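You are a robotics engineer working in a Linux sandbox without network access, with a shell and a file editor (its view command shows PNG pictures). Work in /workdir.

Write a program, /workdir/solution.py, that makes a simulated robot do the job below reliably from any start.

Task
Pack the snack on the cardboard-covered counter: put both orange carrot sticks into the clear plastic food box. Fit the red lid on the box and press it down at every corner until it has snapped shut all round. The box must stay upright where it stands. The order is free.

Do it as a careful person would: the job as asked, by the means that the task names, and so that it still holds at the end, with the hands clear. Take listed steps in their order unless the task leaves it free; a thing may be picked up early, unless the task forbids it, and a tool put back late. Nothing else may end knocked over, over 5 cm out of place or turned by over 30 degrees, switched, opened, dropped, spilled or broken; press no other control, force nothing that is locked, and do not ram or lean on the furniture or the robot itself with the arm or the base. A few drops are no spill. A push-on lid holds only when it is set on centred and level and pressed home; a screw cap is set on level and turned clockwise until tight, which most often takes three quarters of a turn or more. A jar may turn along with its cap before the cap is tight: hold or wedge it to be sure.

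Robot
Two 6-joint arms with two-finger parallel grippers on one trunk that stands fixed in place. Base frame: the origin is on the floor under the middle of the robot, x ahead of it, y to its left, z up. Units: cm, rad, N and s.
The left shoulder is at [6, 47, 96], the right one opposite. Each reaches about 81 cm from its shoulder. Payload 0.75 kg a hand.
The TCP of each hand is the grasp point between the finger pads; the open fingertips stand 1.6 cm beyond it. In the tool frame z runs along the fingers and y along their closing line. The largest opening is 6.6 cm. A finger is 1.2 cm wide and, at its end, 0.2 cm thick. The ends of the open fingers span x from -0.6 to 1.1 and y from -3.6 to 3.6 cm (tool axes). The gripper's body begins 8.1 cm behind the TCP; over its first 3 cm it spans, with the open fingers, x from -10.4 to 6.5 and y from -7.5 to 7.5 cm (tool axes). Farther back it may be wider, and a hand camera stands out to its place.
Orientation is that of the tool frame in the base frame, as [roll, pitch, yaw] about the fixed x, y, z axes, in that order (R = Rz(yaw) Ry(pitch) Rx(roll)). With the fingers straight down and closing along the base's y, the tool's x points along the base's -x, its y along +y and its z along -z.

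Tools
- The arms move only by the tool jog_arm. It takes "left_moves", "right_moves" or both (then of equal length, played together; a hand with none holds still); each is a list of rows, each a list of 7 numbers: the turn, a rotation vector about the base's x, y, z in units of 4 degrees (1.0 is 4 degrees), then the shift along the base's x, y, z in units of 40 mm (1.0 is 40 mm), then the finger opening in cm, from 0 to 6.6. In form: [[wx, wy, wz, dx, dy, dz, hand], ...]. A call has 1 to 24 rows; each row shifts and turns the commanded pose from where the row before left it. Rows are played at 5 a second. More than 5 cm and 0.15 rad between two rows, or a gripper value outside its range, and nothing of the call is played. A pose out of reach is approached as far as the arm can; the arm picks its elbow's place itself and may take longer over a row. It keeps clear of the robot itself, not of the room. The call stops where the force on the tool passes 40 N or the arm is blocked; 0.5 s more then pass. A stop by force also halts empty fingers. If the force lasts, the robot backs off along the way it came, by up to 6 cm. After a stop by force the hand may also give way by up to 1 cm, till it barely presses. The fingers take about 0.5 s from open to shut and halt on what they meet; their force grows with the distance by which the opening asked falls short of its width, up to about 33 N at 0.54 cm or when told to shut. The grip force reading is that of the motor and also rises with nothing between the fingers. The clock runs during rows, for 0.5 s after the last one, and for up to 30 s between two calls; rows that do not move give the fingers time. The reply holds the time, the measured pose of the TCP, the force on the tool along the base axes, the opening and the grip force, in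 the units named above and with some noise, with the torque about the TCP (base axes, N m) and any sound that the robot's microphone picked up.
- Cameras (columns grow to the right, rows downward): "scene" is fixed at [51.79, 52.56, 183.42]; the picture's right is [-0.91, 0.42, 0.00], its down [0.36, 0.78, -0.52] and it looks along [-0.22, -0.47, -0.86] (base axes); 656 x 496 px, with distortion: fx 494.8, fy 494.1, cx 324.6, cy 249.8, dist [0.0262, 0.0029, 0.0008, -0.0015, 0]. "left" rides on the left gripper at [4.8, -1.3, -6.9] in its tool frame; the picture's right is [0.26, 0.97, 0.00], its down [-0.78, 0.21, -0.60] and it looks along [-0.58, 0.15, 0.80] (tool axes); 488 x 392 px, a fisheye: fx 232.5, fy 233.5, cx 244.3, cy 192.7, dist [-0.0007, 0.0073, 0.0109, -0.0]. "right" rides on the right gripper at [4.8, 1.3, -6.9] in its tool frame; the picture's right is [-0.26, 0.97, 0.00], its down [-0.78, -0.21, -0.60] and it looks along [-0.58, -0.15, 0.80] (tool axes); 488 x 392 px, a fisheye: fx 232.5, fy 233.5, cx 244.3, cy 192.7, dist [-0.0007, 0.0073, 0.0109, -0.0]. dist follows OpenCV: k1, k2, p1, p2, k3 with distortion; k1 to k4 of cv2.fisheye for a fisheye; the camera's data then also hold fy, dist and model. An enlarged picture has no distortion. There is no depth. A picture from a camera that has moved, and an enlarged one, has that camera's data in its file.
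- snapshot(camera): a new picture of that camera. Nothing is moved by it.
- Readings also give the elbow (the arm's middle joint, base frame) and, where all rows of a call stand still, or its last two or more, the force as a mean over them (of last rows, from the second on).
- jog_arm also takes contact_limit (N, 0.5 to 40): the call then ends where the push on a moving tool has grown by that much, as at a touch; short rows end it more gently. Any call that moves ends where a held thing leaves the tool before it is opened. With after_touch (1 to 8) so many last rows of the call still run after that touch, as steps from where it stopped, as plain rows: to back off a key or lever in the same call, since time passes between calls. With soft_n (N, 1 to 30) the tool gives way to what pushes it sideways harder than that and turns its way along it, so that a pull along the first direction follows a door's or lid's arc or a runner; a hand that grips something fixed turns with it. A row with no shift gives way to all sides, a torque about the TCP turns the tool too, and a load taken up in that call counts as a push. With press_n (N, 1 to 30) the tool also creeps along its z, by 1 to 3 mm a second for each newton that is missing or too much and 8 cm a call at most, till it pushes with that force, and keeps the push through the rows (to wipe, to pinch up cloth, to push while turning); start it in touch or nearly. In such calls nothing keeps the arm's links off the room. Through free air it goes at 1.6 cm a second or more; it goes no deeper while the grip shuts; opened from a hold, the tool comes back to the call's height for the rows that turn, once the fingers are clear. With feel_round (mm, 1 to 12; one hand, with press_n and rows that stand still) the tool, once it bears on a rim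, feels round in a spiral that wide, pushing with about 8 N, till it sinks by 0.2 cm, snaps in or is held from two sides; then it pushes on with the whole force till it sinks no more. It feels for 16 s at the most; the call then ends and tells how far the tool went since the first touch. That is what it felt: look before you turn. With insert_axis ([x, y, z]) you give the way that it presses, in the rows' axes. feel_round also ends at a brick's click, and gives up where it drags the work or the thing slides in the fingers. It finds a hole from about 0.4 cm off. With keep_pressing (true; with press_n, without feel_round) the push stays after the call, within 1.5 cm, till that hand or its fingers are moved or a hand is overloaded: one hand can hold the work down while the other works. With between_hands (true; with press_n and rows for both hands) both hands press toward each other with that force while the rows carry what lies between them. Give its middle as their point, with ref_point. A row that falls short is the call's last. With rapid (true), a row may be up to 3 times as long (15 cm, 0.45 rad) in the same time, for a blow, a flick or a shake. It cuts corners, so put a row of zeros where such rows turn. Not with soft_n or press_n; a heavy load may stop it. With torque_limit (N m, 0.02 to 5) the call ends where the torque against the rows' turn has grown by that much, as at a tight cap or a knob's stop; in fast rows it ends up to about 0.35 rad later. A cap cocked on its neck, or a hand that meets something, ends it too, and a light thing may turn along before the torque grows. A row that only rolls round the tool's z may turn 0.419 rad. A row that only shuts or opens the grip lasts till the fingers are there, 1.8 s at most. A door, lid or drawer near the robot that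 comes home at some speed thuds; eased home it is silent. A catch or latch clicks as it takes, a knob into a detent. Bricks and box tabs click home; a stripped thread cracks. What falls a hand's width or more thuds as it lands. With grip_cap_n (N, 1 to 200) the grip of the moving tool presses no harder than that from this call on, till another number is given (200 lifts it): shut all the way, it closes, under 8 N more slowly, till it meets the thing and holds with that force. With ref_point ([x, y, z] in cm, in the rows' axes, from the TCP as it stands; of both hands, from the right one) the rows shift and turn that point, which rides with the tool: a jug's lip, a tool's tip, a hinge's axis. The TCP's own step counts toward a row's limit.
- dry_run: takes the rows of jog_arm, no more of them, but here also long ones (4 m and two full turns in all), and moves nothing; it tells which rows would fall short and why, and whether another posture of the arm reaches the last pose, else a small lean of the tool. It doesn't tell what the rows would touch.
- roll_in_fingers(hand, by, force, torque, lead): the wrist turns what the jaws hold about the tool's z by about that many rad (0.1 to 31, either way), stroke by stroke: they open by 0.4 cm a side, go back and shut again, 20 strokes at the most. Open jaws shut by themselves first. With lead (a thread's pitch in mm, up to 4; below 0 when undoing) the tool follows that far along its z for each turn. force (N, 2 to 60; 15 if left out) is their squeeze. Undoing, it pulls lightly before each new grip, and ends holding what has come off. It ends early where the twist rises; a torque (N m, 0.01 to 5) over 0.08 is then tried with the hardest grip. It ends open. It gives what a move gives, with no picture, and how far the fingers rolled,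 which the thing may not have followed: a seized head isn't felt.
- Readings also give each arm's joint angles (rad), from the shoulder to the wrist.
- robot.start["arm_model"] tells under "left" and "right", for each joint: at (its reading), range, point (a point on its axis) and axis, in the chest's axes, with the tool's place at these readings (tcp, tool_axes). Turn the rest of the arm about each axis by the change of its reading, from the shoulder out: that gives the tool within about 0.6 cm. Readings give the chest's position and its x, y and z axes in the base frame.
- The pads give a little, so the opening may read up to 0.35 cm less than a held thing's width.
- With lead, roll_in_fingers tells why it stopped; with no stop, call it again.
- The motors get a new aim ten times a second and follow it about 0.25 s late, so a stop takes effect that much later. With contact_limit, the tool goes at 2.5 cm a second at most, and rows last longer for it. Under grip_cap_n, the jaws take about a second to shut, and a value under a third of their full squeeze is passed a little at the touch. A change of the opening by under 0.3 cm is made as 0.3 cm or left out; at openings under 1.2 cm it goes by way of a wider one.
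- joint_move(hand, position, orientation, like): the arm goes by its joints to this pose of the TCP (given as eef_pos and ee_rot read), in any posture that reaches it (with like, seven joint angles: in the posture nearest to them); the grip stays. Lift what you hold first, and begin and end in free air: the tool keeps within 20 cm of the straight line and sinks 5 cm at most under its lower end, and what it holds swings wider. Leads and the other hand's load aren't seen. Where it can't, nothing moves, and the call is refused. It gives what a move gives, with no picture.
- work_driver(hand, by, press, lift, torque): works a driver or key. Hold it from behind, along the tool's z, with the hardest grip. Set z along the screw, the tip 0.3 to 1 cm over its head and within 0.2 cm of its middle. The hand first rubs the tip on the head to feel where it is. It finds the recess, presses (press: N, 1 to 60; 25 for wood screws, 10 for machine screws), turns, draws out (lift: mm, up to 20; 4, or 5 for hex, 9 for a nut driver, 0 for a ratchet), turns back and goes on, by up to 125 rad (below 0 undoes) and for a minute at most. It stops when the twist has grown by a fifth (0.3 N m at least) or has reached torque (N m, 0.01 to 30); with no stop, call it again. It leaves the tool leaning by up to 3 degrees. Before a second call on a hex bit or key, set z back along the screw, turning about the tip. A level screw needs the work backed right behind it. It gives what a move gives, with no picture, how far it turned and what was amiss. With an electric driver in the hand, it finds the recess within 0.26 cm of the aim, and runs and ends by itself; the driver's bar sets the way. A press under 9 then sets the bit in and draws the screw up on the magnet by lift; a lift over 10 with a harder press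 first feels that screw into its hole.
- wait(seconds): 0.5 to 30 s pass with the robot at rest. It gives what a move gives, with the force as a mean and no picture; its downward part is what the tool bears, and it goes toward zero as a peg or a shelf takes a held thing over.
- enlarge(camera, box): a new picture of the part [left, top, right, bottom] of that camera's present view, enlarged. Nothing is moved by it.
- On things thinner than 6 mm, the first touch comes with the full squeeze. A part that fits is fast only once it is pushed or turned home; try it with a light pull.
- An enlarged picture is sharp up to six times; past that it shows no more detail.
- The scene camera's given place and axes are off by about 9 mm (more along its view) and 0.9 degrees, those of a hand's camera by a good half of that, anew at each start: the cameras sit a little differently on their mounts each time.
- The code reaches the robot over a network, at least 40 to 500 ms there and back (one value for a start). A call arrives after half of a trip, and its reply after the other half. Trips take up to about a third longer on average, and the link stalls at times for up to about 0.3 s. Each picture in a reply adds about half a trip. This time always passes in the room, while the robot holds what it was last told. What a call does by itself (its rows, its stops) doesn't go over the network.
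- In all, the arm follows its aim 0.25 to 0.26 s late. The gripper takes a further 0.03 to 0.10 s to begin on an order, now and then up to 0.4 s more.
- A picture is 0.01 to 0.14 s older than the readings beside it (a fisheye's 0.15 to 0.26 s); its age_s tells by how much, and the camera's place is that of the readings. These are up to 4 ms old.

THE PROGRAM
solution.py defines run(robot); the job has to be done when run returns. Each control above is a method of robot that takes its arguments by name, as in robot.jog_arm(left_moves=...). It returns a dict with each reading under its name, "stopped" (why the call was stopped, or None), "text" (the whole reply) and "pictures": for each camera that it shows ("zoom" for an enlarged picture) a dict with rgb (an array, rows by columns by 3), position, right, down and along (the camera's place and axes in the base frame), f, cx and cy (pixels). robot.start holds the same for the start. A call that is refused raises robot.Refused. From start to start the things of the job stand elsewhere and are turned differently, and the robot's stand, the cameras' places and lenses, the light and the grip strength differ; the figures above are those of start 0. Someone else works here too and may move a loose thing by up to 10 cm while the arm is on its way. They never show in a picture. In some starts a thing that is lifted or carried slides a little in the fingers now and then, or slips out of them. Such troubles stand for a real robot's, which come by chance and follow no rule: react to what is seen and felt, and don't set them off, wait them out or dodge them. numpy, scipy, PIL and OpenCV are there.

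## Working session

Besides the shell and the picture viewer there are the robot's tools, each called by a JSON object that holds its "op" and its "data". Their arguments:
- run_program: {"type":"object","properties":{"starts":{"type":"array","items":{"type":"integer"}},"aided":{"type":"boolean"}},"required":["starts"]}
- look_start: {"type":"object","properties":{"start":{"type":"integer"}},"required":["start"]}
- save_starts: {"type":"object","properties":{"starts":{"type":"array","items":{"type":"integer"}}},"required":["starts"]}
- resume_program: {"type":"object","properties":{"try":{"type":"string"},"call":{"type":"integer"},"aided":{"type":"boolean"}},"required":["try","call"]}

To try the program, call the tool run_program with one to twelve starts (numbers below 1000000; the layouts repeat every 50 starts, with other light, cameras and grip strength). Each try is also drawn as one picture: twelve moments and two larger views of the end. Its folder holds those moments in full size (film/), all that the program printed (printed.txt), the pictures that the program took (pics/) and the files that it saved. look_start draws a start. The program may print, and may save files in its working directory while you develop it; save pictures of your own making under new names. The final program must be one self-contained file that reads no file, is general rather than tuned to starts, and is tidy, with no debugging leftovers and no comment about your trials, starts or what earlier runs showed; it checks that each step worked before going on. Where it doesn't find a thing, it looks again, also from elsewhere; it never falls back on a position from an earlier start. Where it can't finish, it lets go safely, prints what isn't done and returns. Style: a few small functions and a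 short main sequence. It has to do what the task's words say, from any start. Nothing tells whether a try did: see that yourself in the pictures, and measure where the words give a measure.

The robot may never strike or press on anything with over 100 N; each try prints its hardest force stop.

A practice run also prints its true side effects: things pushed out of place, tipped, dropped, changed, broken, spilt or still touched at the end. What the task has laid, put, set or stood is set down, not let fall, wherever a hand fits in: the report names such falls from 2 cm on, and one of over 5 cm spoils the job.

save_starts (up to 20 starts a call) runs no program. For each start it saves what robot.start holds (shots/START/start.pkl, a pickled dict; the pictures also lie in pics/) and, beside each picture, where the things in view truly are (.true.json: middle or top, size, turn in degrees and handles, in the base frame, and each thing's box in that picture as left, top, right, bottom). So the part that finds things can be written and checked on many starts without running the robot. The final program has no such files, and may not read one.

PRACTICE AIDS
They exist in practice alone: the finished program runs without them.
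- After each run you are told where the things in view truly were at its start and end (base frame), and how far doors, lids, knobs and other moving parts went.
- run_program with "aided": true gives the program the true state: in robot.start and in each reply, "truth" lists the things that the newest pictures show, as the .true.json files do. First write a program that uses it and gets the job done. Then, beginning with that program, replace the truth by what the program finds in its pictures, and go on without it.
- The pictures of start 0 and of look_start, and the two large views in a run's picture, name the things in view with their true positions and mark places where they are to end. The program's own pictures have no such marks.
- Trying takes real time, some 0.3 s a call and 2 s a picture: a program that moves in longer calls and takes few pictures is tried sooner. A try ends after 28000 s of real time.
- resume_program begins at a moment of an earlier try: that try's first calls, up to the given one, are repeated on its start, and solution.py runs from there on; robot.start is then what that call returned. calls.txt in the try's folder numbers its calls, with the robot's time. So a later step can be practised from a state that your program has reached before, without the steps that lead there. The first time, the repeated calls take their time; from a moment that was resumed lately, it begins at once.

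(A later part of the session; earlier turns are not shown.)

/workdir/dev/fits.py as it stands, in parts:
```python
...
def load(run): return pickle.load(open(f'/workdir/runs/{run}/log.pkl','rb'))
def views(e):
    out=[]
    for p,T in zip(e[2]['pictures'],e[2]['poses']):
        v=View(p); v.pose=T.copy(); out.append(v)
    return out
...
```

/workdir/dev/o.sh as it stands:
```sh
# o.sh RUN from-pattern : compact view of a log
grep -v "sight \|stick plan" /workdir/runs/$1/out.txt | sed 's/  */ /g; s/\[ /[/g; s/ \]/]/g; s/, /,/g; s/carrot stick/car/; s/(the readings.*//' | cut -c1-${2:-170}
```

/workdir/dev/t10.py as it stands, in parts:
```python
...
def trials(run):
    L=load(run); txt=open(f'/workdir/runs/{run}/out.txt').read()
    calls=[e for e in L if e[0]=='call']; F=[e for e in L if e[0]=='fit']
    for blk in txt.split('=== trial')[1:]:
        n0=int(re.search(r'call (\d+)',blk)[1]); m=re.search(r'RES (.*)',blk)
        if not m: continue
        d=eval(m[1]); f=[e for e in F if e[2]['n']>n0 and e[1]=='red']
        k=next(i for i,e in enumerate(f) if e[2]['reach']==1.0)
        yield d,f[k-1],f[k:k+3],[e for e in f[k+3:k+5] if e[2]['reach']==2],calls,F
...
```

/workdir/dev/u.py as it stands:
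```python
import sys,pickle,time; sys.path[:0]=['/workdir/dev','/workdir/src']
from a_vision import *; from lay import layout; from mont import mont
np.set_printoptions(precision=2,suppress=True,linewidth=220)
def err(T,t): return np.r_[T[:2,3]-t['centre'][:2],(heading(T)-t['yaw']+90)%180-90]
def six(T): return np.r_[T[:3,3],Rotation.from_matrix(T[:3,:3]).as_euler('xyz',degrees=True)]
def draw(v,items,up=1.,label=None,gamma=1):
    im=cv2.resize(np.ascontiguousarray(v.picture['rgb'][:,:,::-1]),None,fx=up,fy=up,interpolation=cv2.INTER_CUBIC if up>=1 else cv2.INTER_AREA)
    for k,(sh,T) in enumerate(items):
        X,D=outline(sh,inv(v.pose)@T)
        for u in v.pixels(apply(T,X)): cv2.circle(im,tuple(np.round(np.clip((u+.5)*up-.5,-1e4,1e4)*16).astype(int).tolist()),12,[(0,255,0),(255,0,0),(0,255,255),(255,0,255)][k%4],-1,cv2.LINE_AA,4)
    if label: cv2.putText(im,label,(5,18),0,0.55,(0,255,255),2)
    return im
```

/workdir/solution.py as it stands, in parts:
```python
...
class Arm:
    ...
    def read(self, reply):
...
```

{"op": "run_program", "data": {"starts": [133,127,122,126,103,105,108,132,116,102], "aided": true}}

```text
start 133: the program ran to its end; ended at 214 s after 109 calls; force stops 0; side effects: none; picture: runs/052_start133/film.png
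truly, at the start (base frame, cm): carrot stick middle [34.9, 24.3, 92.0], turned 77.0 degrees; food box middle [48.0, -2.3, 94.5], turned -85.0 degrees; carrot stick middle [45.8, 19.5, 92.0], turned 155.0 degrees; lid middle [36.0, -22.0, 93.3], turned -90.0 degrees; battery pack middle [56.9, 6.0, 94.1], turned -90.0 degrees; outer right hinge screw middle [59.7, 18.6, 94.6], slid to 0.0 (shut 0.0, open 1.2); right door hinge middle [61.8, 21.0, 93.8], slid to -0.0 (shut 0.0, open 0.8)
truly, at the end (base frame, cm): carrot stick middle [49.1, -1.0, 93.5], turned 89.0 degrees; food box middle [48.0, -1.8, 94.5], turned -85.0 degrees; carrot stick middle [49.3, -0.8, 92.4], turned -93.0 degrees; countertop sample middle [43.0, -63.5, 94.5], turned -90.0 degrees; countertop sample middle [42.9, -63.6, 92.5], turned -93.0 degrees; lid middle [36.0, -22.0, 93.3], turned -90.0 degrees; countertop sample middle [43.1, -76.1, 94.5], turned -90.0 degrees; countertop sample middle [43.0, -76.2, 92.5], turned -87.0 degrees
truly, parts that move: outer right hinge screw slides from 0 (shut) to 12 (open) mm: 0 at the start, 0 to 0 on the way, 0 at the end; right door hinge slides from 0 (shut) to 8 (open) mm: -0 at the start, -0 to -0 on the way, -0 at the end; cordless driver trigger slides from 0 (shut) to 8 (open) mm: -0 at the start, -0 to -0 on the way, -0 at the end; driver bit turns from 0 (shut) to 360 (open) degrees: -0 at the start, -0 to -0 on the way, -0 at the end; inner right hinge screw slides from 0 (shut) to 12 (open) mm: 0 at the start, 0 to 0 on the way, 0 at the end; inner left hinge screw slides from 0 (shut) to 12 (open) mm: 0 at the start, 0 to 0 on the way, 0 at the end; left door hinge slides from 0 (shut) to 8 (open) mm: -0 at the start, -0 to -0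 on the way, -0 at the end; outer left hinge screw slides from 0 (shut) to 12 (open) mm: 0 at the start, 0 to 0 on the way, 0 at the end
! sticks seen 0.00 0 27.9
! sticks seen 0.93 1 120.4
! sticks seen 1.44 2 210.7
! end 109 214.1

start 127: the program ran to its end; ended at 327 s after 164 calls; force stops 1, the hardest at 40 N; side effects: none; picture: runs/052_start127/film.png
truly, at the start (base frame, cm): carrot stick middle [50.7, 9.7, 92.0], turned -35.0 degrees; food box middle [48.0, -3.7, 94.5], turned -95.0 degrees; carrot stick middle [47.3, 24.0, 92.0], turned 85.0 degrees; lid middle [36.0, -27.0, 93.3], turned -90.0 degrees; battery pack middle [56.9, 1.0, 94.1], turned -90.0 degrees; outer right hinge screw middle [59.7, 13.6, 94.6], slid to 0.0 (shut 0.0, open 1.2); inner right hinge screw middle [59.7, 18.4, 94.6], slid to 0.0 (shut 0.0, open 1.2); right door hinge middle [61.8, 16.0, 93.8], slid to -0.0 (shut 0.0, open 0.8)
truly, at the end (base frame, cm): carrot stick middle [49.4, -5.3, 92.4], turned -107.0 degrees; food box middle [47.6, -3.7, 94.5], turned -98.0 degrees; carrot stick middle [46.0, -3.7, 92.5], turned 75.0 degrees; lid middle [36.0, -27.0, 93.3], turned -90.0 degrees; countertop sample middle [43.0, -68.5, 94.5], turned -90.0 degrees; countertop sample middle [42.9, -68.6, 92.5], turned -93.0 degrees
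truly, parts that move: outer right hinge screw slides from 0 (shut) to 12 (open) mm: 0 at the start, 0 to 0 on the way, 0 at the end; inner right hinge screw slides from 0 (shut) to 12 (open) mm: 0 at the start, 0 to 0 on the way, 0 at the end; right door hinge slides from 0 (shut) to 8 (open) mm: -0 at the start, -0 to -0 on the way, -0 at the end; cordless driver trigger slides from 0 (shut) to 8 (open) mm: -0 at the start, -0 to -0 on the way, -0 at the end; driver bit turns from 0 (shut) to 360 (open) degrees: -0 at the start, -0 to -0 on the way, -0 at the end; driver direction switch turns from 0 (shut) to 50 (open) degrees: 0 at the start, 0 to 0 on the way, 0 at the end; left door hinge slides from 0 (shut) to 8 (open) mm: -0 at the start, -0 to -0 on the way, -0 at the end; inner left hinge screw slides from 0 (shut) to 12 (open) mm: 0 at the start, 0 to 0 on the way, 0 at the end
! sticks seen 0.00 0 28.4
! the left arm was stopped: stopped in row 3 (left hand): the force on the tool passed its limit at 40 N (the readings are from after the stop); the commanded pose is now the measured one 49 98.9
! sticks seen 0.00 0 136.2
! sticks seen 0.82 1 228.0
! sticks seen 1.27 2 323.7
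! end 164 327.2

start 122: the program ran to its end; ended at 434 s after 207 calls; force stops 0; side effects: none; picture: runs/052_start122/film.png
truly, at the start (base frame, cm): carrot stick middle [54.7, 32.1, 92.0], turned 29.0 degrees; food box middle [43.9, -2.2, 94.5], turned 45.0 degrees; carrot stick middle [51.0, 10.6, 92.0], turned -20.0 degrees; lid middle [41.0, -22.0, 93.3], turned -90.0 degrees; battery pack middle [61.9, 6.0, 94.1], turned -90.0 degrees; outer right hinge screw middle [64.7, 18.6, 94.6], slid to 0.0 (shut 0.0, open 1.2); inner right hinge screw middle [64.7, 23.4, 94.6], slid to 0.0 (shut 0.0, open 1.2); right door hinge middle [66.8, 21.0, 93.8], slid to -0.0 (shut 0.0, open 0.8)
truly, at the end (base frame, cm): carrot stick middle [46.2, -3.8, 92.4], turned -129.0 degrees; food box middle [44.0, -2.2, 94.5], turned 50.0 degrees; carrot stick middle [43.7, -3.6, 92.4], turned -135.0 degrees; countertop sample middle [48.0, -63.5, 94.5], turned -90.0 degrees; lid middle [41.0, -22.0, 93.3], turned -90.0 degrees; countertop sample middle [47.9, -63.6, 92.5], turned -93.0 degrees
truly, parts that move: outer right hinge screw slides from 0 (shut) to 12 (open) mm: 0 at the start, 0 to 0 on the way, 0 at the end; inner right hinge screw slides from 0 (shut) to 12 (open) mm: 0 at the start, 0 to 0 on the way, 0 at the end; right door hinge slides from 0 (shut) to 8 (open) mm: -0 at the start, -0 to -0 on the way, -0 at the end; cordless driver trigger slides from 0 (shut) to 8 (open) mm: -0 at the start, -0 to -0 on the way, -0 at the end; driver bit turns from 0 (shut) to 360 (open) degrees: -0 at the start, -0 to -0 on the way, -0 at the end; driver direction switch turns from 0 (shut) to 50 (open) degrees: 0 at the start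, 0 to 0 on the way, 0 at the end; left door hinge slides from 0 (shut) to 8 (open) mm: -0 at the start, -0 to -0 on the way, -0 at the end; inner left hinge screw slides from 0 (shut) to 12 (open) mm: 0 at the start, 0 to 0 on the way, 0 at the end
! sticks seen 0.00 0 28.0
! the carrot stick is not seen in the fingers 37 85.0
! sticks seen 0.00 0 126.1
! sticks seen 0.75 1 221.3
! the carrot stick is not seen in the fingers 137 284.2
! sticks seen 0.65 1 325.4
! jammed 1.44 [(47.2, -5.0, 93.1, -131.0, 22), (44.9, -5.2, 92.4, -136.0, 1)] [(45.0, -3.6, 94.5, 48.0, 0)]
! sticks seen 1.60 2 431.1
! end 207 434.4

start 126: the program ran to its end; ended at 231 s after 109 calls; force stops 0; side effects: none; picture: runs/052_start126/film.png
truly, at the start (base frame, cm): carrot stick middle [36.8, 14.4, 92.0], turned 46.0 degrees; food box middle [44.5, -3.7, 94.5], turned -177.0 degrees; carrot stick middle [39.1, 27.6, 92.0], turned -116.0 degrees; lid middle [36.0, -22.0, 93.3], turned -90.0 degrees; battery pack middle [56.9, 6.0, 94.1], turned -90.0 degrees; outer right hinge screw middle [59.7, 18.6, 94.6], slid to 0.0 (shut 0.0, open 1.2); inner right hinge screw middle [59.7, 23.4, 94.6], slid to 0.0 (shut 0.0, open 1.2); right door hinge middle [61.8, 21.0, 93.8], slid to -0.0 (shut 0.0, open 0.8)
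truly, at the end (base frame, cm): carrot stick middle [45.3, -5.4, 92.4], turned -3.0 degrees; food box middle [44.7, -3.6, 94.5], turned -177.0 degrees; carrot stick middle [45.0, -5.3, 93.5], turned -176.0 degrees; countertop sample middle [43.0, -63.5, 94.5], turned -90.0 degrees; countertop sample middle [43.0, -63.6, 92.5], turned -92.0 degrees; lid middle [36.0, -22.0, 93.3], turned -90.0 degrees; countertop sample middle [43.1, -76.1, 94.5], turned -90.0 degrees
truly, parts that move: outer right hinge screw slides from 0 (shut) to 12 (open) mm: 0 at the start, 0 to 0 on the way, 0 at the end; inner right hinge screw slides from 0 (shut) to 12 (open) mm: 0 at the start, 0 to 0 on the way, 0 at the end; right door hinge slides from 0 (shut) to 8 (open) mm: -0 at the start, -0 to -0 on the way, -0 at the end; cordless driver trigger slides from 0 (shut) to 8 (open) mm: -0 at the start, -0 to -0 on the way, -0 at the end; driver bit turns from 0 (shut) to 360 (open) degrees: -0 at the start, -0 to -0 on the way, -0 at the end; inner left hinge screw slides from 0 (shut) to 12 (open) mm: 0 at the start, 0 to 0 on the way, 0 at the end; left door hinge slides from 0 (shut) to 8 (open) mm: -0 at the start, -0 to -0 on the way, -0 at the end; outer left hinge screw slides from 0 (shut) to 12 (open) mm: 0 at the start, 0 to 0 on the way, 0 at the end
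! sticks seen 0.00 0 25.2
! sticks seen 0.79 1 126.7
! sticks seen 1.13 2 227.5
! end 109 231.0

start 103: the program ran to its end; ended at 812 s after 406 calls; force stops 0; side effects: none; picture: runs/052_start103/film.png
truly, at the start (base frame, cm): carrot stick middle [47.3, 17.2, 92.0], turned -112.0 degrees; food box middle [46.3, -1.7, 94.5], turned -55.0 degrees; carrot stick middle [38.3, 16.5, 92.0], turned -16.0 degrees; lid middle [41.0, -22.0, 93.3], turned -90.0 degrees; battery pack middle [61.9, 6.0, 94.1], turned -90.0 degrees; outer right hinge screw middle [64.7, 18.6, 94.6], slid to 0.0 (shut 0.0, open 1.2); inner right hinge screw middle [64.7, 23.4, 94.6], slid to 0.0 (shut 0.0, open 1.2); right door hinge middle [66.8, 21.0, 93.8], slid to -0.0 (shut 0.0, open 0.8)
truly, at the end (base frame, cm): carrot stick middle [45.3, -0.6, 92.4], turned -48.0 degrees; food box middle [46.1, -1.5, 94.5], turned -54.0 degrees; carrot stick middle [43.9, -3.0, 92.4], turned -53.0 degrees; countertop sample middle [48.0, -63.5, 94.5], turned -90.0 degrees; countertop sample middle [48.0, -63.6, 92.5], turned -92.0 degrees; lid middle [41.0, -22.0, 93.3], turned -90.0 degrees
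truly, parts that move: outer right hinge screw slides from 0 (shut) to 12 (open) mm: 0 at the start, 0 to 0 on the way, 0 at the end; inner right hinge screw slides from 0 (shut) to 12 (open) mm: 0 at the start, 0 to 0 on the way, 0 at the end; right door hinge slides from 0 (shut) to 8 (open) mm: -0 at the start, -0 to -0 on the way, -0 at the end; cordless driver trigger slides from 0 (shut) to 8 (open) mm: -0 at the start, -0 to -0 on the way, -0 at the end; driver bit turns from 0 (shut) to 360 (open) degrees: -0 at the start, -0 to -0 on the way, -0 at the end; left door hinge slides from 0 (shut) to 8 (open) mm: -0 at the start, -0 to -0 on the way, -0 at the end; inner left hinge screw slides from 0 (shut) to 12 (open) mm: 0 at the start, 0 to 0 on the way, 0 at the end; outer left hinge screw slides from 0 (shut) to 12 (open) mm: 0 at the start, 0 to 0 on the way, 0 at the end
! sticks seen 0.00 0 28.2
! sticks seen 0.69 1 126.7
! sticks seen 0.62 2 219.7
! the right camera does not find the carrot stick
! the right camera does not find the carrot stick
! the left camera does not find the carrot stick
! the right camera does not find the carrot stick
! the left camera does not find the carrot stick
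! the right camera does not find the carrot stick
! no carrot stick is found 159 326.9
! sticks seen 0.66 2 343.8
! the left camera does not find the carrot stick
! the right camera does not find the carrot stick
! the left camera does not find the carrot stick
! the left camera does not find the carrot stick
! the right camera does not find the carrot stick
! no carrot stick is found 211 442.6
! sticks seen 0.61 2 456.9
! the right camera does not find the carrot stick
! the right camera does not find the carrot stick
! the right camera does not find the carrot stick
! the right camera does not find the carrot stick
! the right camera does not find the carrot stick
! the left camera does not find the carrot stick
! the right camera does not find the carrot stick
! no carrot stick is found 263 542.9
! sticks seen 0.57 2 557.3
! the right camera does not find the carrot stick
! the right camera does not find the carrot stick
! the right camera does not find the carrot stick
! the left camera does not find the carrot stick
! the left camera does not find the carrot stick
! the left camera does not find the carrot stick
! no carrot stick is found 309 627.3
! sticks seen 0.60 2 642.7
! the left camera does not find the carrot stick
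! the right camera does not find the carrot stick
! the left camera does not find the carrot stick
! the left camera does not find the carrot stick
! the left camera does not find the carrot stick
! no carrot stick is found 364 738.7
! sticks seen 0.61 2 755.0
! the right camera does not find the carrot stick
! the right camera does not find the carrot stick
! the right camera does not find the carrot stick
! the right camera does not find the carrot stick
! the right camera does not find the carrot stick
! the right camera does not find the carrot stick
! no carrot stick is found 405 808.9
! Not done: the carrot sticks are not both in the box, and the lid is not on.
! end 406 812.2

start 105: the program ran to its end; ended at 209 s after 103 calls; force stops 0; side effects: none; picture: runs/052_start105/film.png
truly, at the start (base frame, cm): carrot stick middle [35.7, 13.2, 92.0], turned 36.0 degrees; food box middle [45.4, -2.3, 94.5], turned 67.0 degrees; carrot stick middle [35.5, 18.6, 92.0], turned -1.0 degrees; lid middle [36.0, -22.0, 93.3], turned -90.0 degrees; battery pack middle [56.9, 6.0, 94.1], turned -90.0 degrees; right door hinge middle [61.8, 21.0, 93.8], slid to -0.0 (shut 0.0, open 0.8)
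truly, at the end (base frame, cm): carrot stick middle [46.0, -0.3, 92.5], turned 78.0 degrees; food box middle [45.4, -1.6, 94.5], turned 76.0 degrees; carrot stick middle [47.1, -3.3, 92.4], turned 71.0 degrees; countertop sample middle [43.0, -63.5, 94.5], turned -90.0 degrees; countertop sample middle [42.9, -63.6, 92.5], turned -93.0 degrees; lid middle [36.0, -22.0, 93.3], turned -90.0 degrees; countertop sample middle [43.1, -76.1, 94.5], turned -90.0 degrees; countertop sample middle [43.0, -76.2, 92.5], turned -87.0 degrees
truly, parts that move: right door hinge slides from 0 (shut) to 8 (open) mm: -0 at the start, -0 to -0 on the way, -0 at the end; cordless driver trigger slides from 0 (shut) to 8 (open) mm: -0 at the start, -0 to -0 on the way, -0 at the end; driver bit turns from 0 (shut) to 360 (open) degrees: -0 at the start, -0 to -0 on the way, -0 at the end; driver direction switch turns from 0 (shut) to 50 (open) degrees: 0 at the start, 0 to 0 on the way, 0 at the end; outer right hinge screw slides from 0 (shut) to 12 (open) mm: 0 at the start, 0 to 0 on the way, 0 at the end; inner right hinge screw slides from 0 (shut) to 12 (open) mm: 0 at the start, 0 to 0 on the way, 0 at the end; inner left hinge screw slides from 0 (shut) to 12 (open) mm: 0 at the start, 0 to 0 on the way, 0 at the end; left door hinge slides from 0 (shut) to 8 (open) mm: -0 at the start, -0 to -0 on the way, -0 at the end
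! sticks seen 0.00 0 25.6
! sticks seen 0.87 1 118.6
! sticks seen 1.82 2 204.8
! end 103 208.4

start 108: the program ran to its end; ended at 166 s after 91 calls; force stops 0; side effects: none; picture: runs/052_start108/film.png
truly, at the start (base frame, cm): carrot stick middle [43.1, 30.5, 92.0], turned -96.0 degrees; food box middle [37.7, 1.9, 94.5], turned -136.0 degrees; carrot stick middle [26.9, 31.1, 92.0], turned 132.0 degrees; countertop sample middle [38.0, -58.5, 94.5], turned -90.0 degrees; countertop sample middle [38.0, -58.6, 92.5], turned -92.0 degrees; countertop sample middle [38.1, -71.1, 94.5], turned -90.0 degrees; battery pack middle [51.9, 11.0, 94.1], turned -90.0 degrees; countertop sample middle [38.1, -71.2, 92.5], turned -87.0 degrees; outer right hinge screw middle [54.7, 23.6, 94.6], slid to 0.0 (shut 0.0, open 1.2); inner right hinge screw middle [54.7, 28.4, 94.6], slid to 0.0 (shut 0.0, open 1.2); right door hinge middle [56.8, 26.0, 93.8], slid to -0.0 (shut 0.0, open 0.8); lid middle [31.0, -17.0, 93.3], turned -90.0 degrees; quartz offcut middle [62.0, -49.0, 92.5], turned -87.0 degrees; countertop sample middle [38.1, -83.3, 94.5], turned -92.0 degrees; cordless driver trigger middle [63.1, 8.2, 94.1], slid to -0.0 (shut 0.0, open 0.8); cordless driver middle [62.2, 9.3, 94.1], turned -90.0 degrees
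truly, at the end (base frame, cm): carrot stick middle [37.8, 1.7, 93.6], turned -134.0 degrees; food box middle [37.4, 2.2, 94.5], turned -135.0 degrees; carrot stick middle [37.9, 1.7, 92.5], turned 44.0 degrees; countertop sample middle [38.0, -58.5, 94.5], turned -90.0 degrees; countertop sample middle [38.0, -58.6, 92.5], turned -92.0 degrees; countertop sample middle [38.1, -71.1, 94.5], turned -90.0 degrees; countertop sample middle [38.1, -71.2, 92.5], turned -87.0 degrees; lid middle [31.0, -17.0, 93.3], turned -90.0 degrees; inner left hinge screw middle [54.7, 49.6, 94.6], slid to 0.0 (shut 0.0, open 1.2); left door hinge middle [56.8, 52.0, 93.8], slid to -0.0 (shut 0.0, open 0.8); countertop sample middle [38.1, -83.3, 94.5], turned -92.0 degrees; inner right hinge screw middle [54.7, 28.4, 94.6], slid to 0.0 (shut 0.0, open 1.2)
truly, parts that move: outer right hinge screw slides from 0 (shut) to 12 (open) mm: 0 at the start, 0 to 0 on the way, 0 at the end; inner right hinge screw slides from 0 (shut) to 12 (open) mm: 0 at the start, 0 to 0 on the way, 0 at the end; right door hinge slides from 0 (shut) to 8 (open) mm: -0 at the start, -0 to -0 on the way, -0 at the end; cordless driver trigger slides from 0 (shut) to 8 (open) mm: -0 at the start, -0 to -0 on the way, -0 at the end; inner left hinge screw slides from 0 (shut) to 12 (open) mm: 0 at the start, 0 to 0 on the way, 0 at the end; left door hinge slides from 0 (shut) to 8 (open) mm: -0 at the start, -0 to -0 on the way, -0 at the end; driver bit turns from 0 (shut) to 360 (open) degrees: -0 at the start, -0 to -0 on the way, -0 at the end; driver direction switch turns from 0 (shut) to 50 (open) degrees: 0 at the start, 0 to 0 on the way, 0 at the end
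! sticks seen 0.00 0 26.0
! sticks seen 0.99 1 97.1
! sticks seen 1.40 2 162.7
! end 91 166.0

start 132: the program ran to its end; ended at 223 s after 115 calls; force stops 0; side effects: none; picture: runs/052_start132/film.png
truly, at the start (base frame, cm): carrot stick middle [52.5, 16.7, 92.0], turned -109.0 degrees; food box middle [42.9, -1.7, 94.5], turned -135.0 degrees; carrot stick middle [52.4, 28.3, 92.0], turned 174.0 degrees; lid middle [41.0, -22.0, 93.3], turned -90.0 degrees; battery pack middle [61.9, 6.0, 94.1], turned -90.0 degrees; outer right hinge screw middle [64.7, 18.6, 94.6], slid to 0.0 (shut 0.0, open 1.2); inner right hinge screw middle [64.7, 23.4, 94.6], slid to 0.0 (shut 0.0, open 1.2)
truly, at the end (base frame, cm): carrot stick middle [44.4, -2.0, 93.5], turned -127.0 degrees; food box middle [43.1, -1.3, 94.5], turned -130.0 degrees; carrot stick middle [44.5, -2.0, 92.4], turned -132.0 degrees; countertop sample middle [48.0, -63.5, 94.5], turned -90.0 degrees; countertop sample middle [48.0, -63.6, 92.5], turned -92.0 degrees; lid middle [41.0, -22.0, 93.3], turned -90.0 degrees
truly, parts that move: outer right hinge screw slides from 0 (shut) to 12 (open) mm: 0 at the start, 0 to 0 on the way, 0 at the end; inner right hinge screw slides from 0 (shut) to 12 (open) mm: 0 at the start, 0 to 0 on the way, 0 at the end; cordless driver trigger slides from 0 (shut) to 8 (open) mm: -0 at the start, -0 to -0 on the way, -0 at the end; driver bit turns from 0 (shut) to 360 (open) degrees: -0 at the start, -0 to -0 on the way, -0 at the end; right door hinge slides from 0 (shut) to 8 (open) mm: -0 at the start, -0 to -0 on the way, -0 at the end; left door hinge slides from 0 (shut) to 8 (open) mm: -0 at the start, -0 to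 -0 on the way, -0 at the end; driver direction switch turns from 0 (shut) to 50 (open) degrees: 0 at the start, 0 to 0 on the way, 0 at the end; outer left hinge screw slides from 0 (shut) to 12 (open) mm: 0 at the start, 0 to 0 on the way, 0 at the end
! sticks seen 0.00 0 28.5
! sticks seen 0.65 1 121.3
! sticks seen 0.88 2 219.1
! end 115 222.5

start 116: the program ran to its end; ended at 485 s after 216 calls; force stops 0; side effects: none; picture: runs/052_start116/film.png
truly, at the start (base frame, cm): carrot stick middle [41.3, 4.7, 92.0], turned -65.0 degrees; food box middle [33.5, -7.8, 94.5], turned -168.0 degrees; carrot stick middle [35.6, 29.6, 92.0], turned 42.0 degrees; lid middle [31.0, -27.0, 93.3], turned -90.0 degrees; battery pack middle [51.9, 1.0, 94.1], turned -90.0 degrees; outer right hinge screw middle [54.7, 13.6, 94.6], slid to 0.0 (shut 0.0, open 1.2); right door hinge middle [56.8, 16.0, 93.8], slid to -0.0 (shut 0.0, open 0.8); cordless driver trigger middle [63.1, -1.8, 94.1], slid to -0.0 (shut 0.0, open 0.8)
truly, at the end (base frame, cm): carrot stick middle [31.5, -8.3, 92.5], turned 17.0 degrees; food box middle [31.6, -7.0, 94.5], turned -165.0 degrees; carrot stick middle [32.2, -9.7, 92.4], turned -165.0 degrees; lid middle [31.0, -27.0, 93.3], turned -90.0 degrees; countertop sample middle [38.0, -68.5, 94.5], turned -90.0 degrees; countertop sample middle [38.0, -68.6, 92.5], turned -92.0 degrees; left door hinge middle [56.8, 42.0, 93.8], slid to -0.0 (shut 0.0, open 0.8); countertop sample middle [38.1, -81.1, 94.5], turned -90.0 degrees
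truly, parts that move: outer right hinge screw slides from 0 (shut) to 12 (open) mm: 0 at the start, 0 to 0 on the way, 0 at the end; right door hinge slides from 0 (shut) to 8 (open) mm: -0 at the start, -0 to -0 on the way, -0 at the end; cordless driver trigger slides from 0 (shut) to 8 (open) mm: -0 at the start, -0 to -0 on the way, -0 at the end; outer left hinge screw slides from 0 (shut) to 12 (open) mm: 0 at the start, 0 to 0 on the way, 0 at the end; left door hinge slides from 0 (shut) to 8 (open) mm: -0 at the start, -0 to -0 on the way, -0 at the end; driver bit turns from 0 (shut) to 360 (open) degrees: -0 at the start, -0 to -0 on the way, -0 at the end; inner right hinge screw slides from 0 (shut) to 12 (open) mm: 0 at the start, 0 to 0 on the way, 0 at the end; inner left hinge screw slides from 0 (shut) to 12 (open) mm: 0 at the start, 0 to 0 on the way, 0 at the end
! sticks seen 0.00 0 29.2
! the box is no longer where it was 45 106.7
! sticks seen 0.00 0 150.8
! the box is no longer where it was 98 224.8
! sticks seen 0.00 0 269.2
! sticks seen 0.75 1 378.6
! sticks seen 1.45 2 481.1
! end 216 484.8

start 102: the program ran to its end; ended at 388 s after 176 calls; force stops 0; side effects: none; picture: runs/052_start102/film.png
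truly, at the start (base frame, cm): carrot stick middle [47.3, 23.0, 92.0], turned -162.0 degrees; food box middle [47.1, -8.4, 94.5], turned 79.0 degrees; carrot stick middle [32.9, 23.6, 92.0], turned 142.0 degrees; lid middle [36.0, -27.0, 93.3], turned -90.0 degrees; battery pack middle [56.9, 1.0, 94.1], turned -90.0 degrees; outer right hinge screw middle [59.7, 13.6, 94.6], slid to 0.0 (shut 0.0, open 1.2); inner right hinge screw middle [59.7, 18.4, 94.6], slid to 0.0 (shut 0.0, open 1.2); right door hinge middle [61.8, 16.0, 93.8], slid to -0.0 (shut 0.0, open 0.8)
truly, at the end (base frame, cm): carrot stick middle [47.4, -8.2, 92.5], turned -103.0 degrees; food box middle [48.0, -8.4, 94.5], turned 77.0 degrees; carrot stick middle [47.3, -8.2, 93.6], turned 77.0 degrees; lid middle [36.0, -27.0, 93.3], turned -90.0 degrees; countertop sample middle [43.0, -68.5, 94.5], turned -90.0 degrees; countertop sample middle [42.9, -68.6, 92.5], turned -93.0 degrees
truly, parts that move: outer right hinge screw slides from 0 (shut) to 12 (open) mm: 0 at the start, 0 to 0 on the way, 0 at the end; inner right hinge screw slides from 0 (shut) to 12 (open) mm: 0 at the start, 0 to 0 on the way, 0 at the end; right door hinge slides from 0 (shut) to 8 (open) mm: -0 at the start, -0 to -0 on the way, -0 at the end; cordless driver trigger slides from 0 (shut) to 8 (open) mm: -0 at the start, -0 to -0 on the way, -0 at the end; driver bit turns from 0 (shut) to 360 (open) degrees: -0 at the start, -0 to -0 on the way, -0 at the end; driver direction switch turns from 0 (shut) to 50 (open) degrees: 0 at the start, 0 to 0 on the way, 0 at the end; inner left hinge screw slides from 0 (shut) to 12 (open) mm: 0 at the start, 0 to 0 on the way, 0 at the end; left door hinge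 slides from 0 (shut) to 8 (open) mm: -0 at the start, -0 to -0 on the way, -0 at the end
! sticks seen 0.00 0 30.4
! sticks seen 0.00 0 124.8
! sticks seen 0.84 1 207.1
! sticks seen 0.77 1 304.9
! sticks seen 1.01 2 383.5
! end 176 387.8
```

```bash
cd /workdir; python3 dev/t92.py 52; sh dev/o.sh 052_start122 | head -60 | cut -c1-200; cat dev/ff.py; grep -n "sticks seen" -B3 runs/052_start103/out.txt | head -20 | cut -c1-170
```

```text
1.26 052_start122 W0 3.84 z -3.27 [-0.04 -0.46 -0.89] [(93.3, 30), (92.4, 2)] [(93.3, 30), (92.4, 2)]
1.44 052_start122 W0 3.83 z -3.18 [-0.03 -0.45 -0.89] [(93.3, 29), (92.4, 1)] [(92.4, 0), (92.4, 0)]
1.58 052_start105 W0 3.39 z -2.93 [-0.29 -0.24 -0.93] [(93.5, 17), (92.4, 1)] [(92.4, 0)]
1.58 052_start108 W0 3.57 z -4.26 [-0.02 -0.02 -1.  ] [(92.6, 2)] [(92.4, 0)]
1.58 052_start108 W0 3.51 z -3.91 [ 0.01  0.03 -1.  ] [(93.6, 3), (92.4, 0)] [(93.6, 0), (92.5, 90)]
1.6 052_start132 W0 3.58 z -3.67 [ 0.06  0.32 -0.95] [(93.5, 19), (92.4, 2)] [(93.5, 0), (92.4, 0)]
1.61 052_start116 W0 3.68 z -4.19 [-0.13  0.22 -0.97] [(93.2, 19)] [(92.4, 0)]
1.66 052_start126 W0 3.58 z -3.10 [-0.23  0.3  -0.93] [(92.4, 1), (93.9, 21)] [(92.4, 0), (93.5, 0)]
1.67 052_start116 W0 3.46 z -3.33 [-0.12  0.21 -0.97] [(93.5, 17), (92.5, 9)] [(92.5, 90), (92.4, 0)]
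1.67 052_start127 W0 3.11 z -0.96 [ 0.19  0.43 -0.88] [(92.4, 0), (94.8, 34)] [(92.4, 0), (92.5, 90)]
1.68 052_start102 W0 3.51 z -4.02 [ 0.06  0.02 -1.  ] [(92.6, 2)] [(92.4, 0)]
1.68 052_start102 W0 3.64 z -3.99 [ 0.17 -0.   -0.99] [(92.4, 0), (93.5, 0)] [(92.5, 90), (93.6, 0)]
1.68 052_start122 W0 3.77 z -3.24 [-0.14 -0.33 -0.93] [(93.4, 25)] [(92.4, 0)]
1.68 052_start132 W0 3.43 z -3.12 [ 0.06  0.33 -0.94] [(93.0, 20)] [(92.4, 0)]
1.68 052_start133 W0 3.48 z -2.49 [ 0.47  0.35 -0.81] [(93.9, 24)] [(92.4, 0)]
1.68 052_start133 W0 3.72 z -2.87 [ 0.37  0.36 -0.86] [(93.7, 19), (92.4, 1)] [(93.5, 0), (92.4, 0)]
1.69 052_start103 W0 3.35 z -2.25 [ 0.42 -0.06 -0.91] [(93.5, 12)] [(92.4, 0)]
1.69 052_start103 W0 3.51 z -2.88 [ 0.38 -0.04 -0.92] [(92.4, 2), (93.5, 4)] [(92.4, 0), (92.4, 0)]
1.69 052_start126 W0 3.45 z -2.87 [-0.18  0.31 -0.93] [(93.5, 22)] [(92.4, 0)]
1.7 052_start127 W0 3.61 z -1.87 [ 0.21  0.44 -0.87] [(94.0, 33)] [(92.4, 0)]
1.75 052_start105 W0 3.60 z -3.09 [-0.19 -0.32 -0.93] [(93.2, 21)] [(92.4, 0)]
find box [44.29 -0.12 96.62 0. 0. 44.2] right 3 6.0
 found [43.93 -2.27 97.25 0. 0. 42.7] [(43.9,-2.2,94.5,45.0,0)] skew [-0.65 0.06 -0.]
! sticks seen 0.00 0 28.0
find car [51.84 13.07 92.6 0. 0. 159.84] left 10 31.6
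 found [51.11 11.08 92.5 0. 0. 159.32] [(54.7,32.1,92.0,29.0,0),(51.0,10.6,92.0,-20.0,0)] skew [-1.43 -0.28 -0.01]
 close car [51.29 10.98 92.46 -0.07 0.01 159.37] 0.84 [(54.7,32.1,92.0,29.0,0),(51.0,10.6,92.0,-20.0,0)]
 close car [51.2 10.9 92.49 -0.04 0.02 159.06] 0.93 [(54.7,32.1,92.0,29.0,0),(51.0,10.6,92.0,-20.0,0)]
 gripped 1.08 93.2 [(54.7,32.1,92.0,29.0,0),(51.0,10.6,92.1,-20.0,0)]
 held [0.07 -0.05 0.04 -0.04 -1.24 -0.74] 0.23 1.08 [(54.7,32.1,92.0,29.0,0),(33.7,9.1,105.3,-131.0,28)]
! the car is not seen in the fingers 37 85.0
find box [44.31 -1.72 97.18 0. 0. 44.18] right 50 113.8
 found [44.01 -2.32 97.23 0. 0. 42.7] [(43.9,-2.2,94.5,45.0,0)] skew [-0.9 0.24 -0.]
! sticks seen 0.00 0 126.1
find car [51.11 11.08 92.5 0. 0. 159.32] left 56 129.4
 found [51.78 10.87 92.52 0. 0. 159.63] [(54.7,32.1,92.0,29.0,0),(51.6,10.4,92.0,-20.0,0)] skew [-1.57 -0.46 0.04]
 close car [51.87 10.77 92.5 -0.08 0.09 159.38] 0.80 [(54.7,32.1,92.0,29.0,0),(51.6,10.4,92.0,-20.0,0)]
 close car [51.72 10.69 92.52 -0.04 0.1 158.88] 0.93 [(54.7,32.1,92.0,29.0,0),(51.6,10.4,92.0,-20.0,0)]
 gripped 1.08 93.19 [(54.7,32.1,92.0,29.0,0),(51.6,10.5,92.1,-21.0,1)]
 held [-0.03 -0.14 -0.32 -0.86 -2.78 0.4] 0.90 1.08 [(54.7,32.1,92.0,29.0,0),(34.9,9.9,106.2,-146.0,26)]
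 close box [43.9 -2.43 96.99 0.01 -0.08 44.17] 0.61 [(43.9,-2.2,94.5,45.0,0)]
 laid 1.08 False [(54.7,32.1,92.0,29.0,0),(44.2,-5.0,93.4,-136.0,25)] [(43.9,-2.8,94.6,48.0,0)]
 opened 1.68 [(54.7,32.1,92.0,29.0,0),(44.2,-4.8,92.4,-138.0,0)] [(44.0,-2.8,94.5,48.0,0)]
find box [44.32 -1.73 97.28 0. -0. 44.22] right 100 209.8
 found [44.03 -2.72 97.26 0. 0. 45.88] [(44.0,-2.7,94.5,48.0,0)] skew [-0.55 0.24 -0.]
! sticks seen 0.75 1 221.3
find car [55.67 34.2 92.54 0. 0. 28.59] left 107 224.7
 found [54.59 32.21 92.64 0. 0. 28.63] [(54.7,32.1,92.0,29.0,0),(44.2,-4.7,92.4,-137.0,0)] skew [-1.93 -0.37 0.03]
 close car [54.87 32.36 92.51 0.26 -0.15 28.43] 0.80 [(54.7,32.1,92.0,29.0,0),(44.2,-4.7,92.4,-137.0,0)]
 close car [54.84 32.35 92.51 0.29 -0.25 28.32] 0.88 [(54.7,32.1,92.0,29.0,0),(44.2,-4.7,92.4,-137.0,0)]
 gripped 1.08 93.32 [(54.8,31.9,92.1,29.0,1),(44.2,-4.7,92.4,-137.0,0)]
 held [-0.03 0.09 0.05 0.2 0.98 -0.52] 0.33 1.08 [(34.8,9.3,105.3,-139.0,27),(44.2,-4.7,92.4,-137.0,0)]
! the car is not seen in the fingers 137 284.2
find box [44.3 -2.26 97.43 -0. 0. 47.87] right 149 313.4
 found [43.92 -2.68 97.24 0. 0. 45.94] [(44.0,-2.7,94.5,48.0,0)] skew [-0.33 0.34 -0.]
! sticks seen 0.65 1 325.4
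find car [54.59 32.21 92.64 0. 0. 28.63] left 155 328.8
 found [55.07 32.16 92.45 0. 0. 27.15] [(55.1,31.9,92.0,28.0,0),(44.2,-4.7,92.4,-137.0,0)] skew [-1.43 -0.14 0.07]
 close car [55.28 32.24 92.47 0.22 -0.41 27.45] 0.86 [(55.1,31.9,92.0,28.0,0),(44.2,-4.7,92.4,-137.0,0)]
 close car [55.23 32.14 92.45 0.25 -0.49 27.34] 0.87 [(55.1,31.9,92.0,28.0,0),(44.2,-4.7,92.4,-137.0,0)]
 gripped 1.08 93.33 [(55.1,31.9,92.1,28.0,3),(44.2,-4.7,92.4,-137.0,0)]
 held [-0.05 0.02 0.01 0.03 1.18 -1.15] 0.40 1.08 [(32.3,8.4,105.1,-121.0,24),(44.2,-4.7,92.4,-137.0,0)]
 close box [45.35 -3.33 94.69 0.1 0.06 47.27] 0.58 [(44.0,-2.7,94.5,48.0,0)]
 laid 1.08 True [(47.2,-5.0,93.3,-130.0,30),(45.1,-5.5,92.4,-135.0,2)] [(44.9,-3.6,94.5,49.0,0)]
 opened 1.26 [(47.2,-5.0,93.3,-130.0,30),(45.0,-5.4,92.4,-136.0,2)] [(45.0,-3.6,94.5,49.0,0)]
! jammed 1.44 [(47.2,-5.0,93.1,-131.0,22),(44.9,-5.2,92.4,-136.0,1)] [(45.0,-3.6,94.5,48.0,0)]
find box [44.35 -2.19 97.18 0. 0. 47.51] right 201 418.3
 found [44.01 -2.19 97.23 0. 0. 47.65] [(44.0,-2.2,94.5,50.0,0)] skew [-0.21 0.41 -0.]
! sticks seen 1.60 2 431.1
! end 207 434.4
from fits import *
ims=[]; W=int(sys.argv[1].split("x")[1]) if "x" in sys.argv[1] else 440; sys.argv[1]=sys.argv[1].split("x")[0]
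for a in sys.argv[2:]:
    run,ns=a.split(':'); F=[e for e in load(run) if e[0]=='fit']
    for n in ns.split(','):
        e=F[int(n)]; v=views(e)[0]; ims.append(draw(v,[(SH[e[1]],e[3][0])],W/v.picture['rgb'].shape[1],f'{run[-7:]} {n} n{e[2]["n"]} q{e[3][1]:.2f}'))
c=int(sys.argv[1]); h=max(i.shape[0] for i in ims); M=np.zeros((h*((len(ims)+c-1)//c),W*c,3),np.uint8)
for k,i in enumerate(ims): M[k//c*h:k//c*h+i.shape[0],k%c*W:k%c*W+i.shape[1]]=i
cv2.imwrite('/workdir/v/a.png',M)
1-find box [ 47.04  -0.72  96.44   0.     0.   126.05] right 3 6.0
2-    sight box [ 45.9   -1.91  97.11   0.82  -4.25 119.77] m 0.81
3-  found [ 46.49  -2.6   97.15   0.     0.   119.77] [(46.3, -1.7, 94.5, -55.0, 0)] skew [-3.28 -2.82  0.05]
4:! sticks seen 0.00 0 28.2
--
24-find box [ 45.67  -1.98  97.78   0.     0.   124.51] right 54 114.1
25-    sight box [ 46.41  -2.58  97.19  -0.12   0.18 120.63] m 0.85
26-  found [ 46.36  -2.56  97.18   0.     0.   120.63] [(46.2, -1.5, 94.5, -54.0, 0)] skew [-3.19 -2.62  0.05]
27:! sticks seen 0.69 1 126.7
--
47-find box [ 45.64  -1.77  97.9    0.     0.   125.24] right 105 207.7
48-    sight box [ 46.22  -2.48  97.15   0.15  -0.19 120.79] m 0.95
49-  found [ 46.27  -2.5   97.17   0.     0.   120.79] [(46.1, -1.5, 94.5, -54.0, 0)] skew [-3.28 -2.84  0.05]
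50:! sticks seen 0.62 2 219.7
--
74-find box [ 46.13  -2.62  97.08   0.     0.   120.8 ] right 160 329.9
75-    sight box [ 46.28  -2.41  97.15   0.39   0.37 120.63] m 0.95
76-  found [ 46.31  -2.29  97.22   0.     0.   120.63] [(46.1, -1.5, 94.5, -54.0, 0)] skew [-2.99 -2.59  0.04]
77:! sticks seen 0.66 2 343.8
--
```

```bash
cd /workdir; cat > dev/t94.py <<'E'
from fits import *
import solution as S
# pictures used for counting the sticks
ims=[]
for run in sys.argv[1:]:
    run,_,which=run.partition(':')
    L=load(run); txt=open(f'/workdir/runs/{run}/out.txt').read().split('\n')
    ts=[(float(l.split()[-1]),l.split()[3]) for l in txt if l.startswith('! sticks seen')]
    C=[e for e in L if e[0]=='call']
    for k,(t,val) in enumerate(ts):
        if which and str(k) not in which.split(','): continue
        i=max(i for i,e in enumerate(C) if e[3].get('t')==t)
        p=list(C[i+1][3]['pictures'].values())[0]
        im=cv2.resize(p['rgb'][60:300,110:390],None,fx=1.75,fy=1.75,interpolation=cv2.INTER_CUBIC)[...,::-1].copy()
        cv2.putText(im,f'{run} {k} {val}',(5,20),0,0.6,(0,255,0),2); ims.append(im)
while len(ims)%3: ims.append(ims[0]*0)
cv2.imwrite('/workdir/v/a.png',np.vstack([np.hstack(ims[i:i+3]) for i in range(0,len(ims),3)]))
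E
cd dev; python3 t94.py 052_start103:1,2,3,4 052_start132:1,2 052_start102:3,4 052_start122:3
```

```text
(no output)
```

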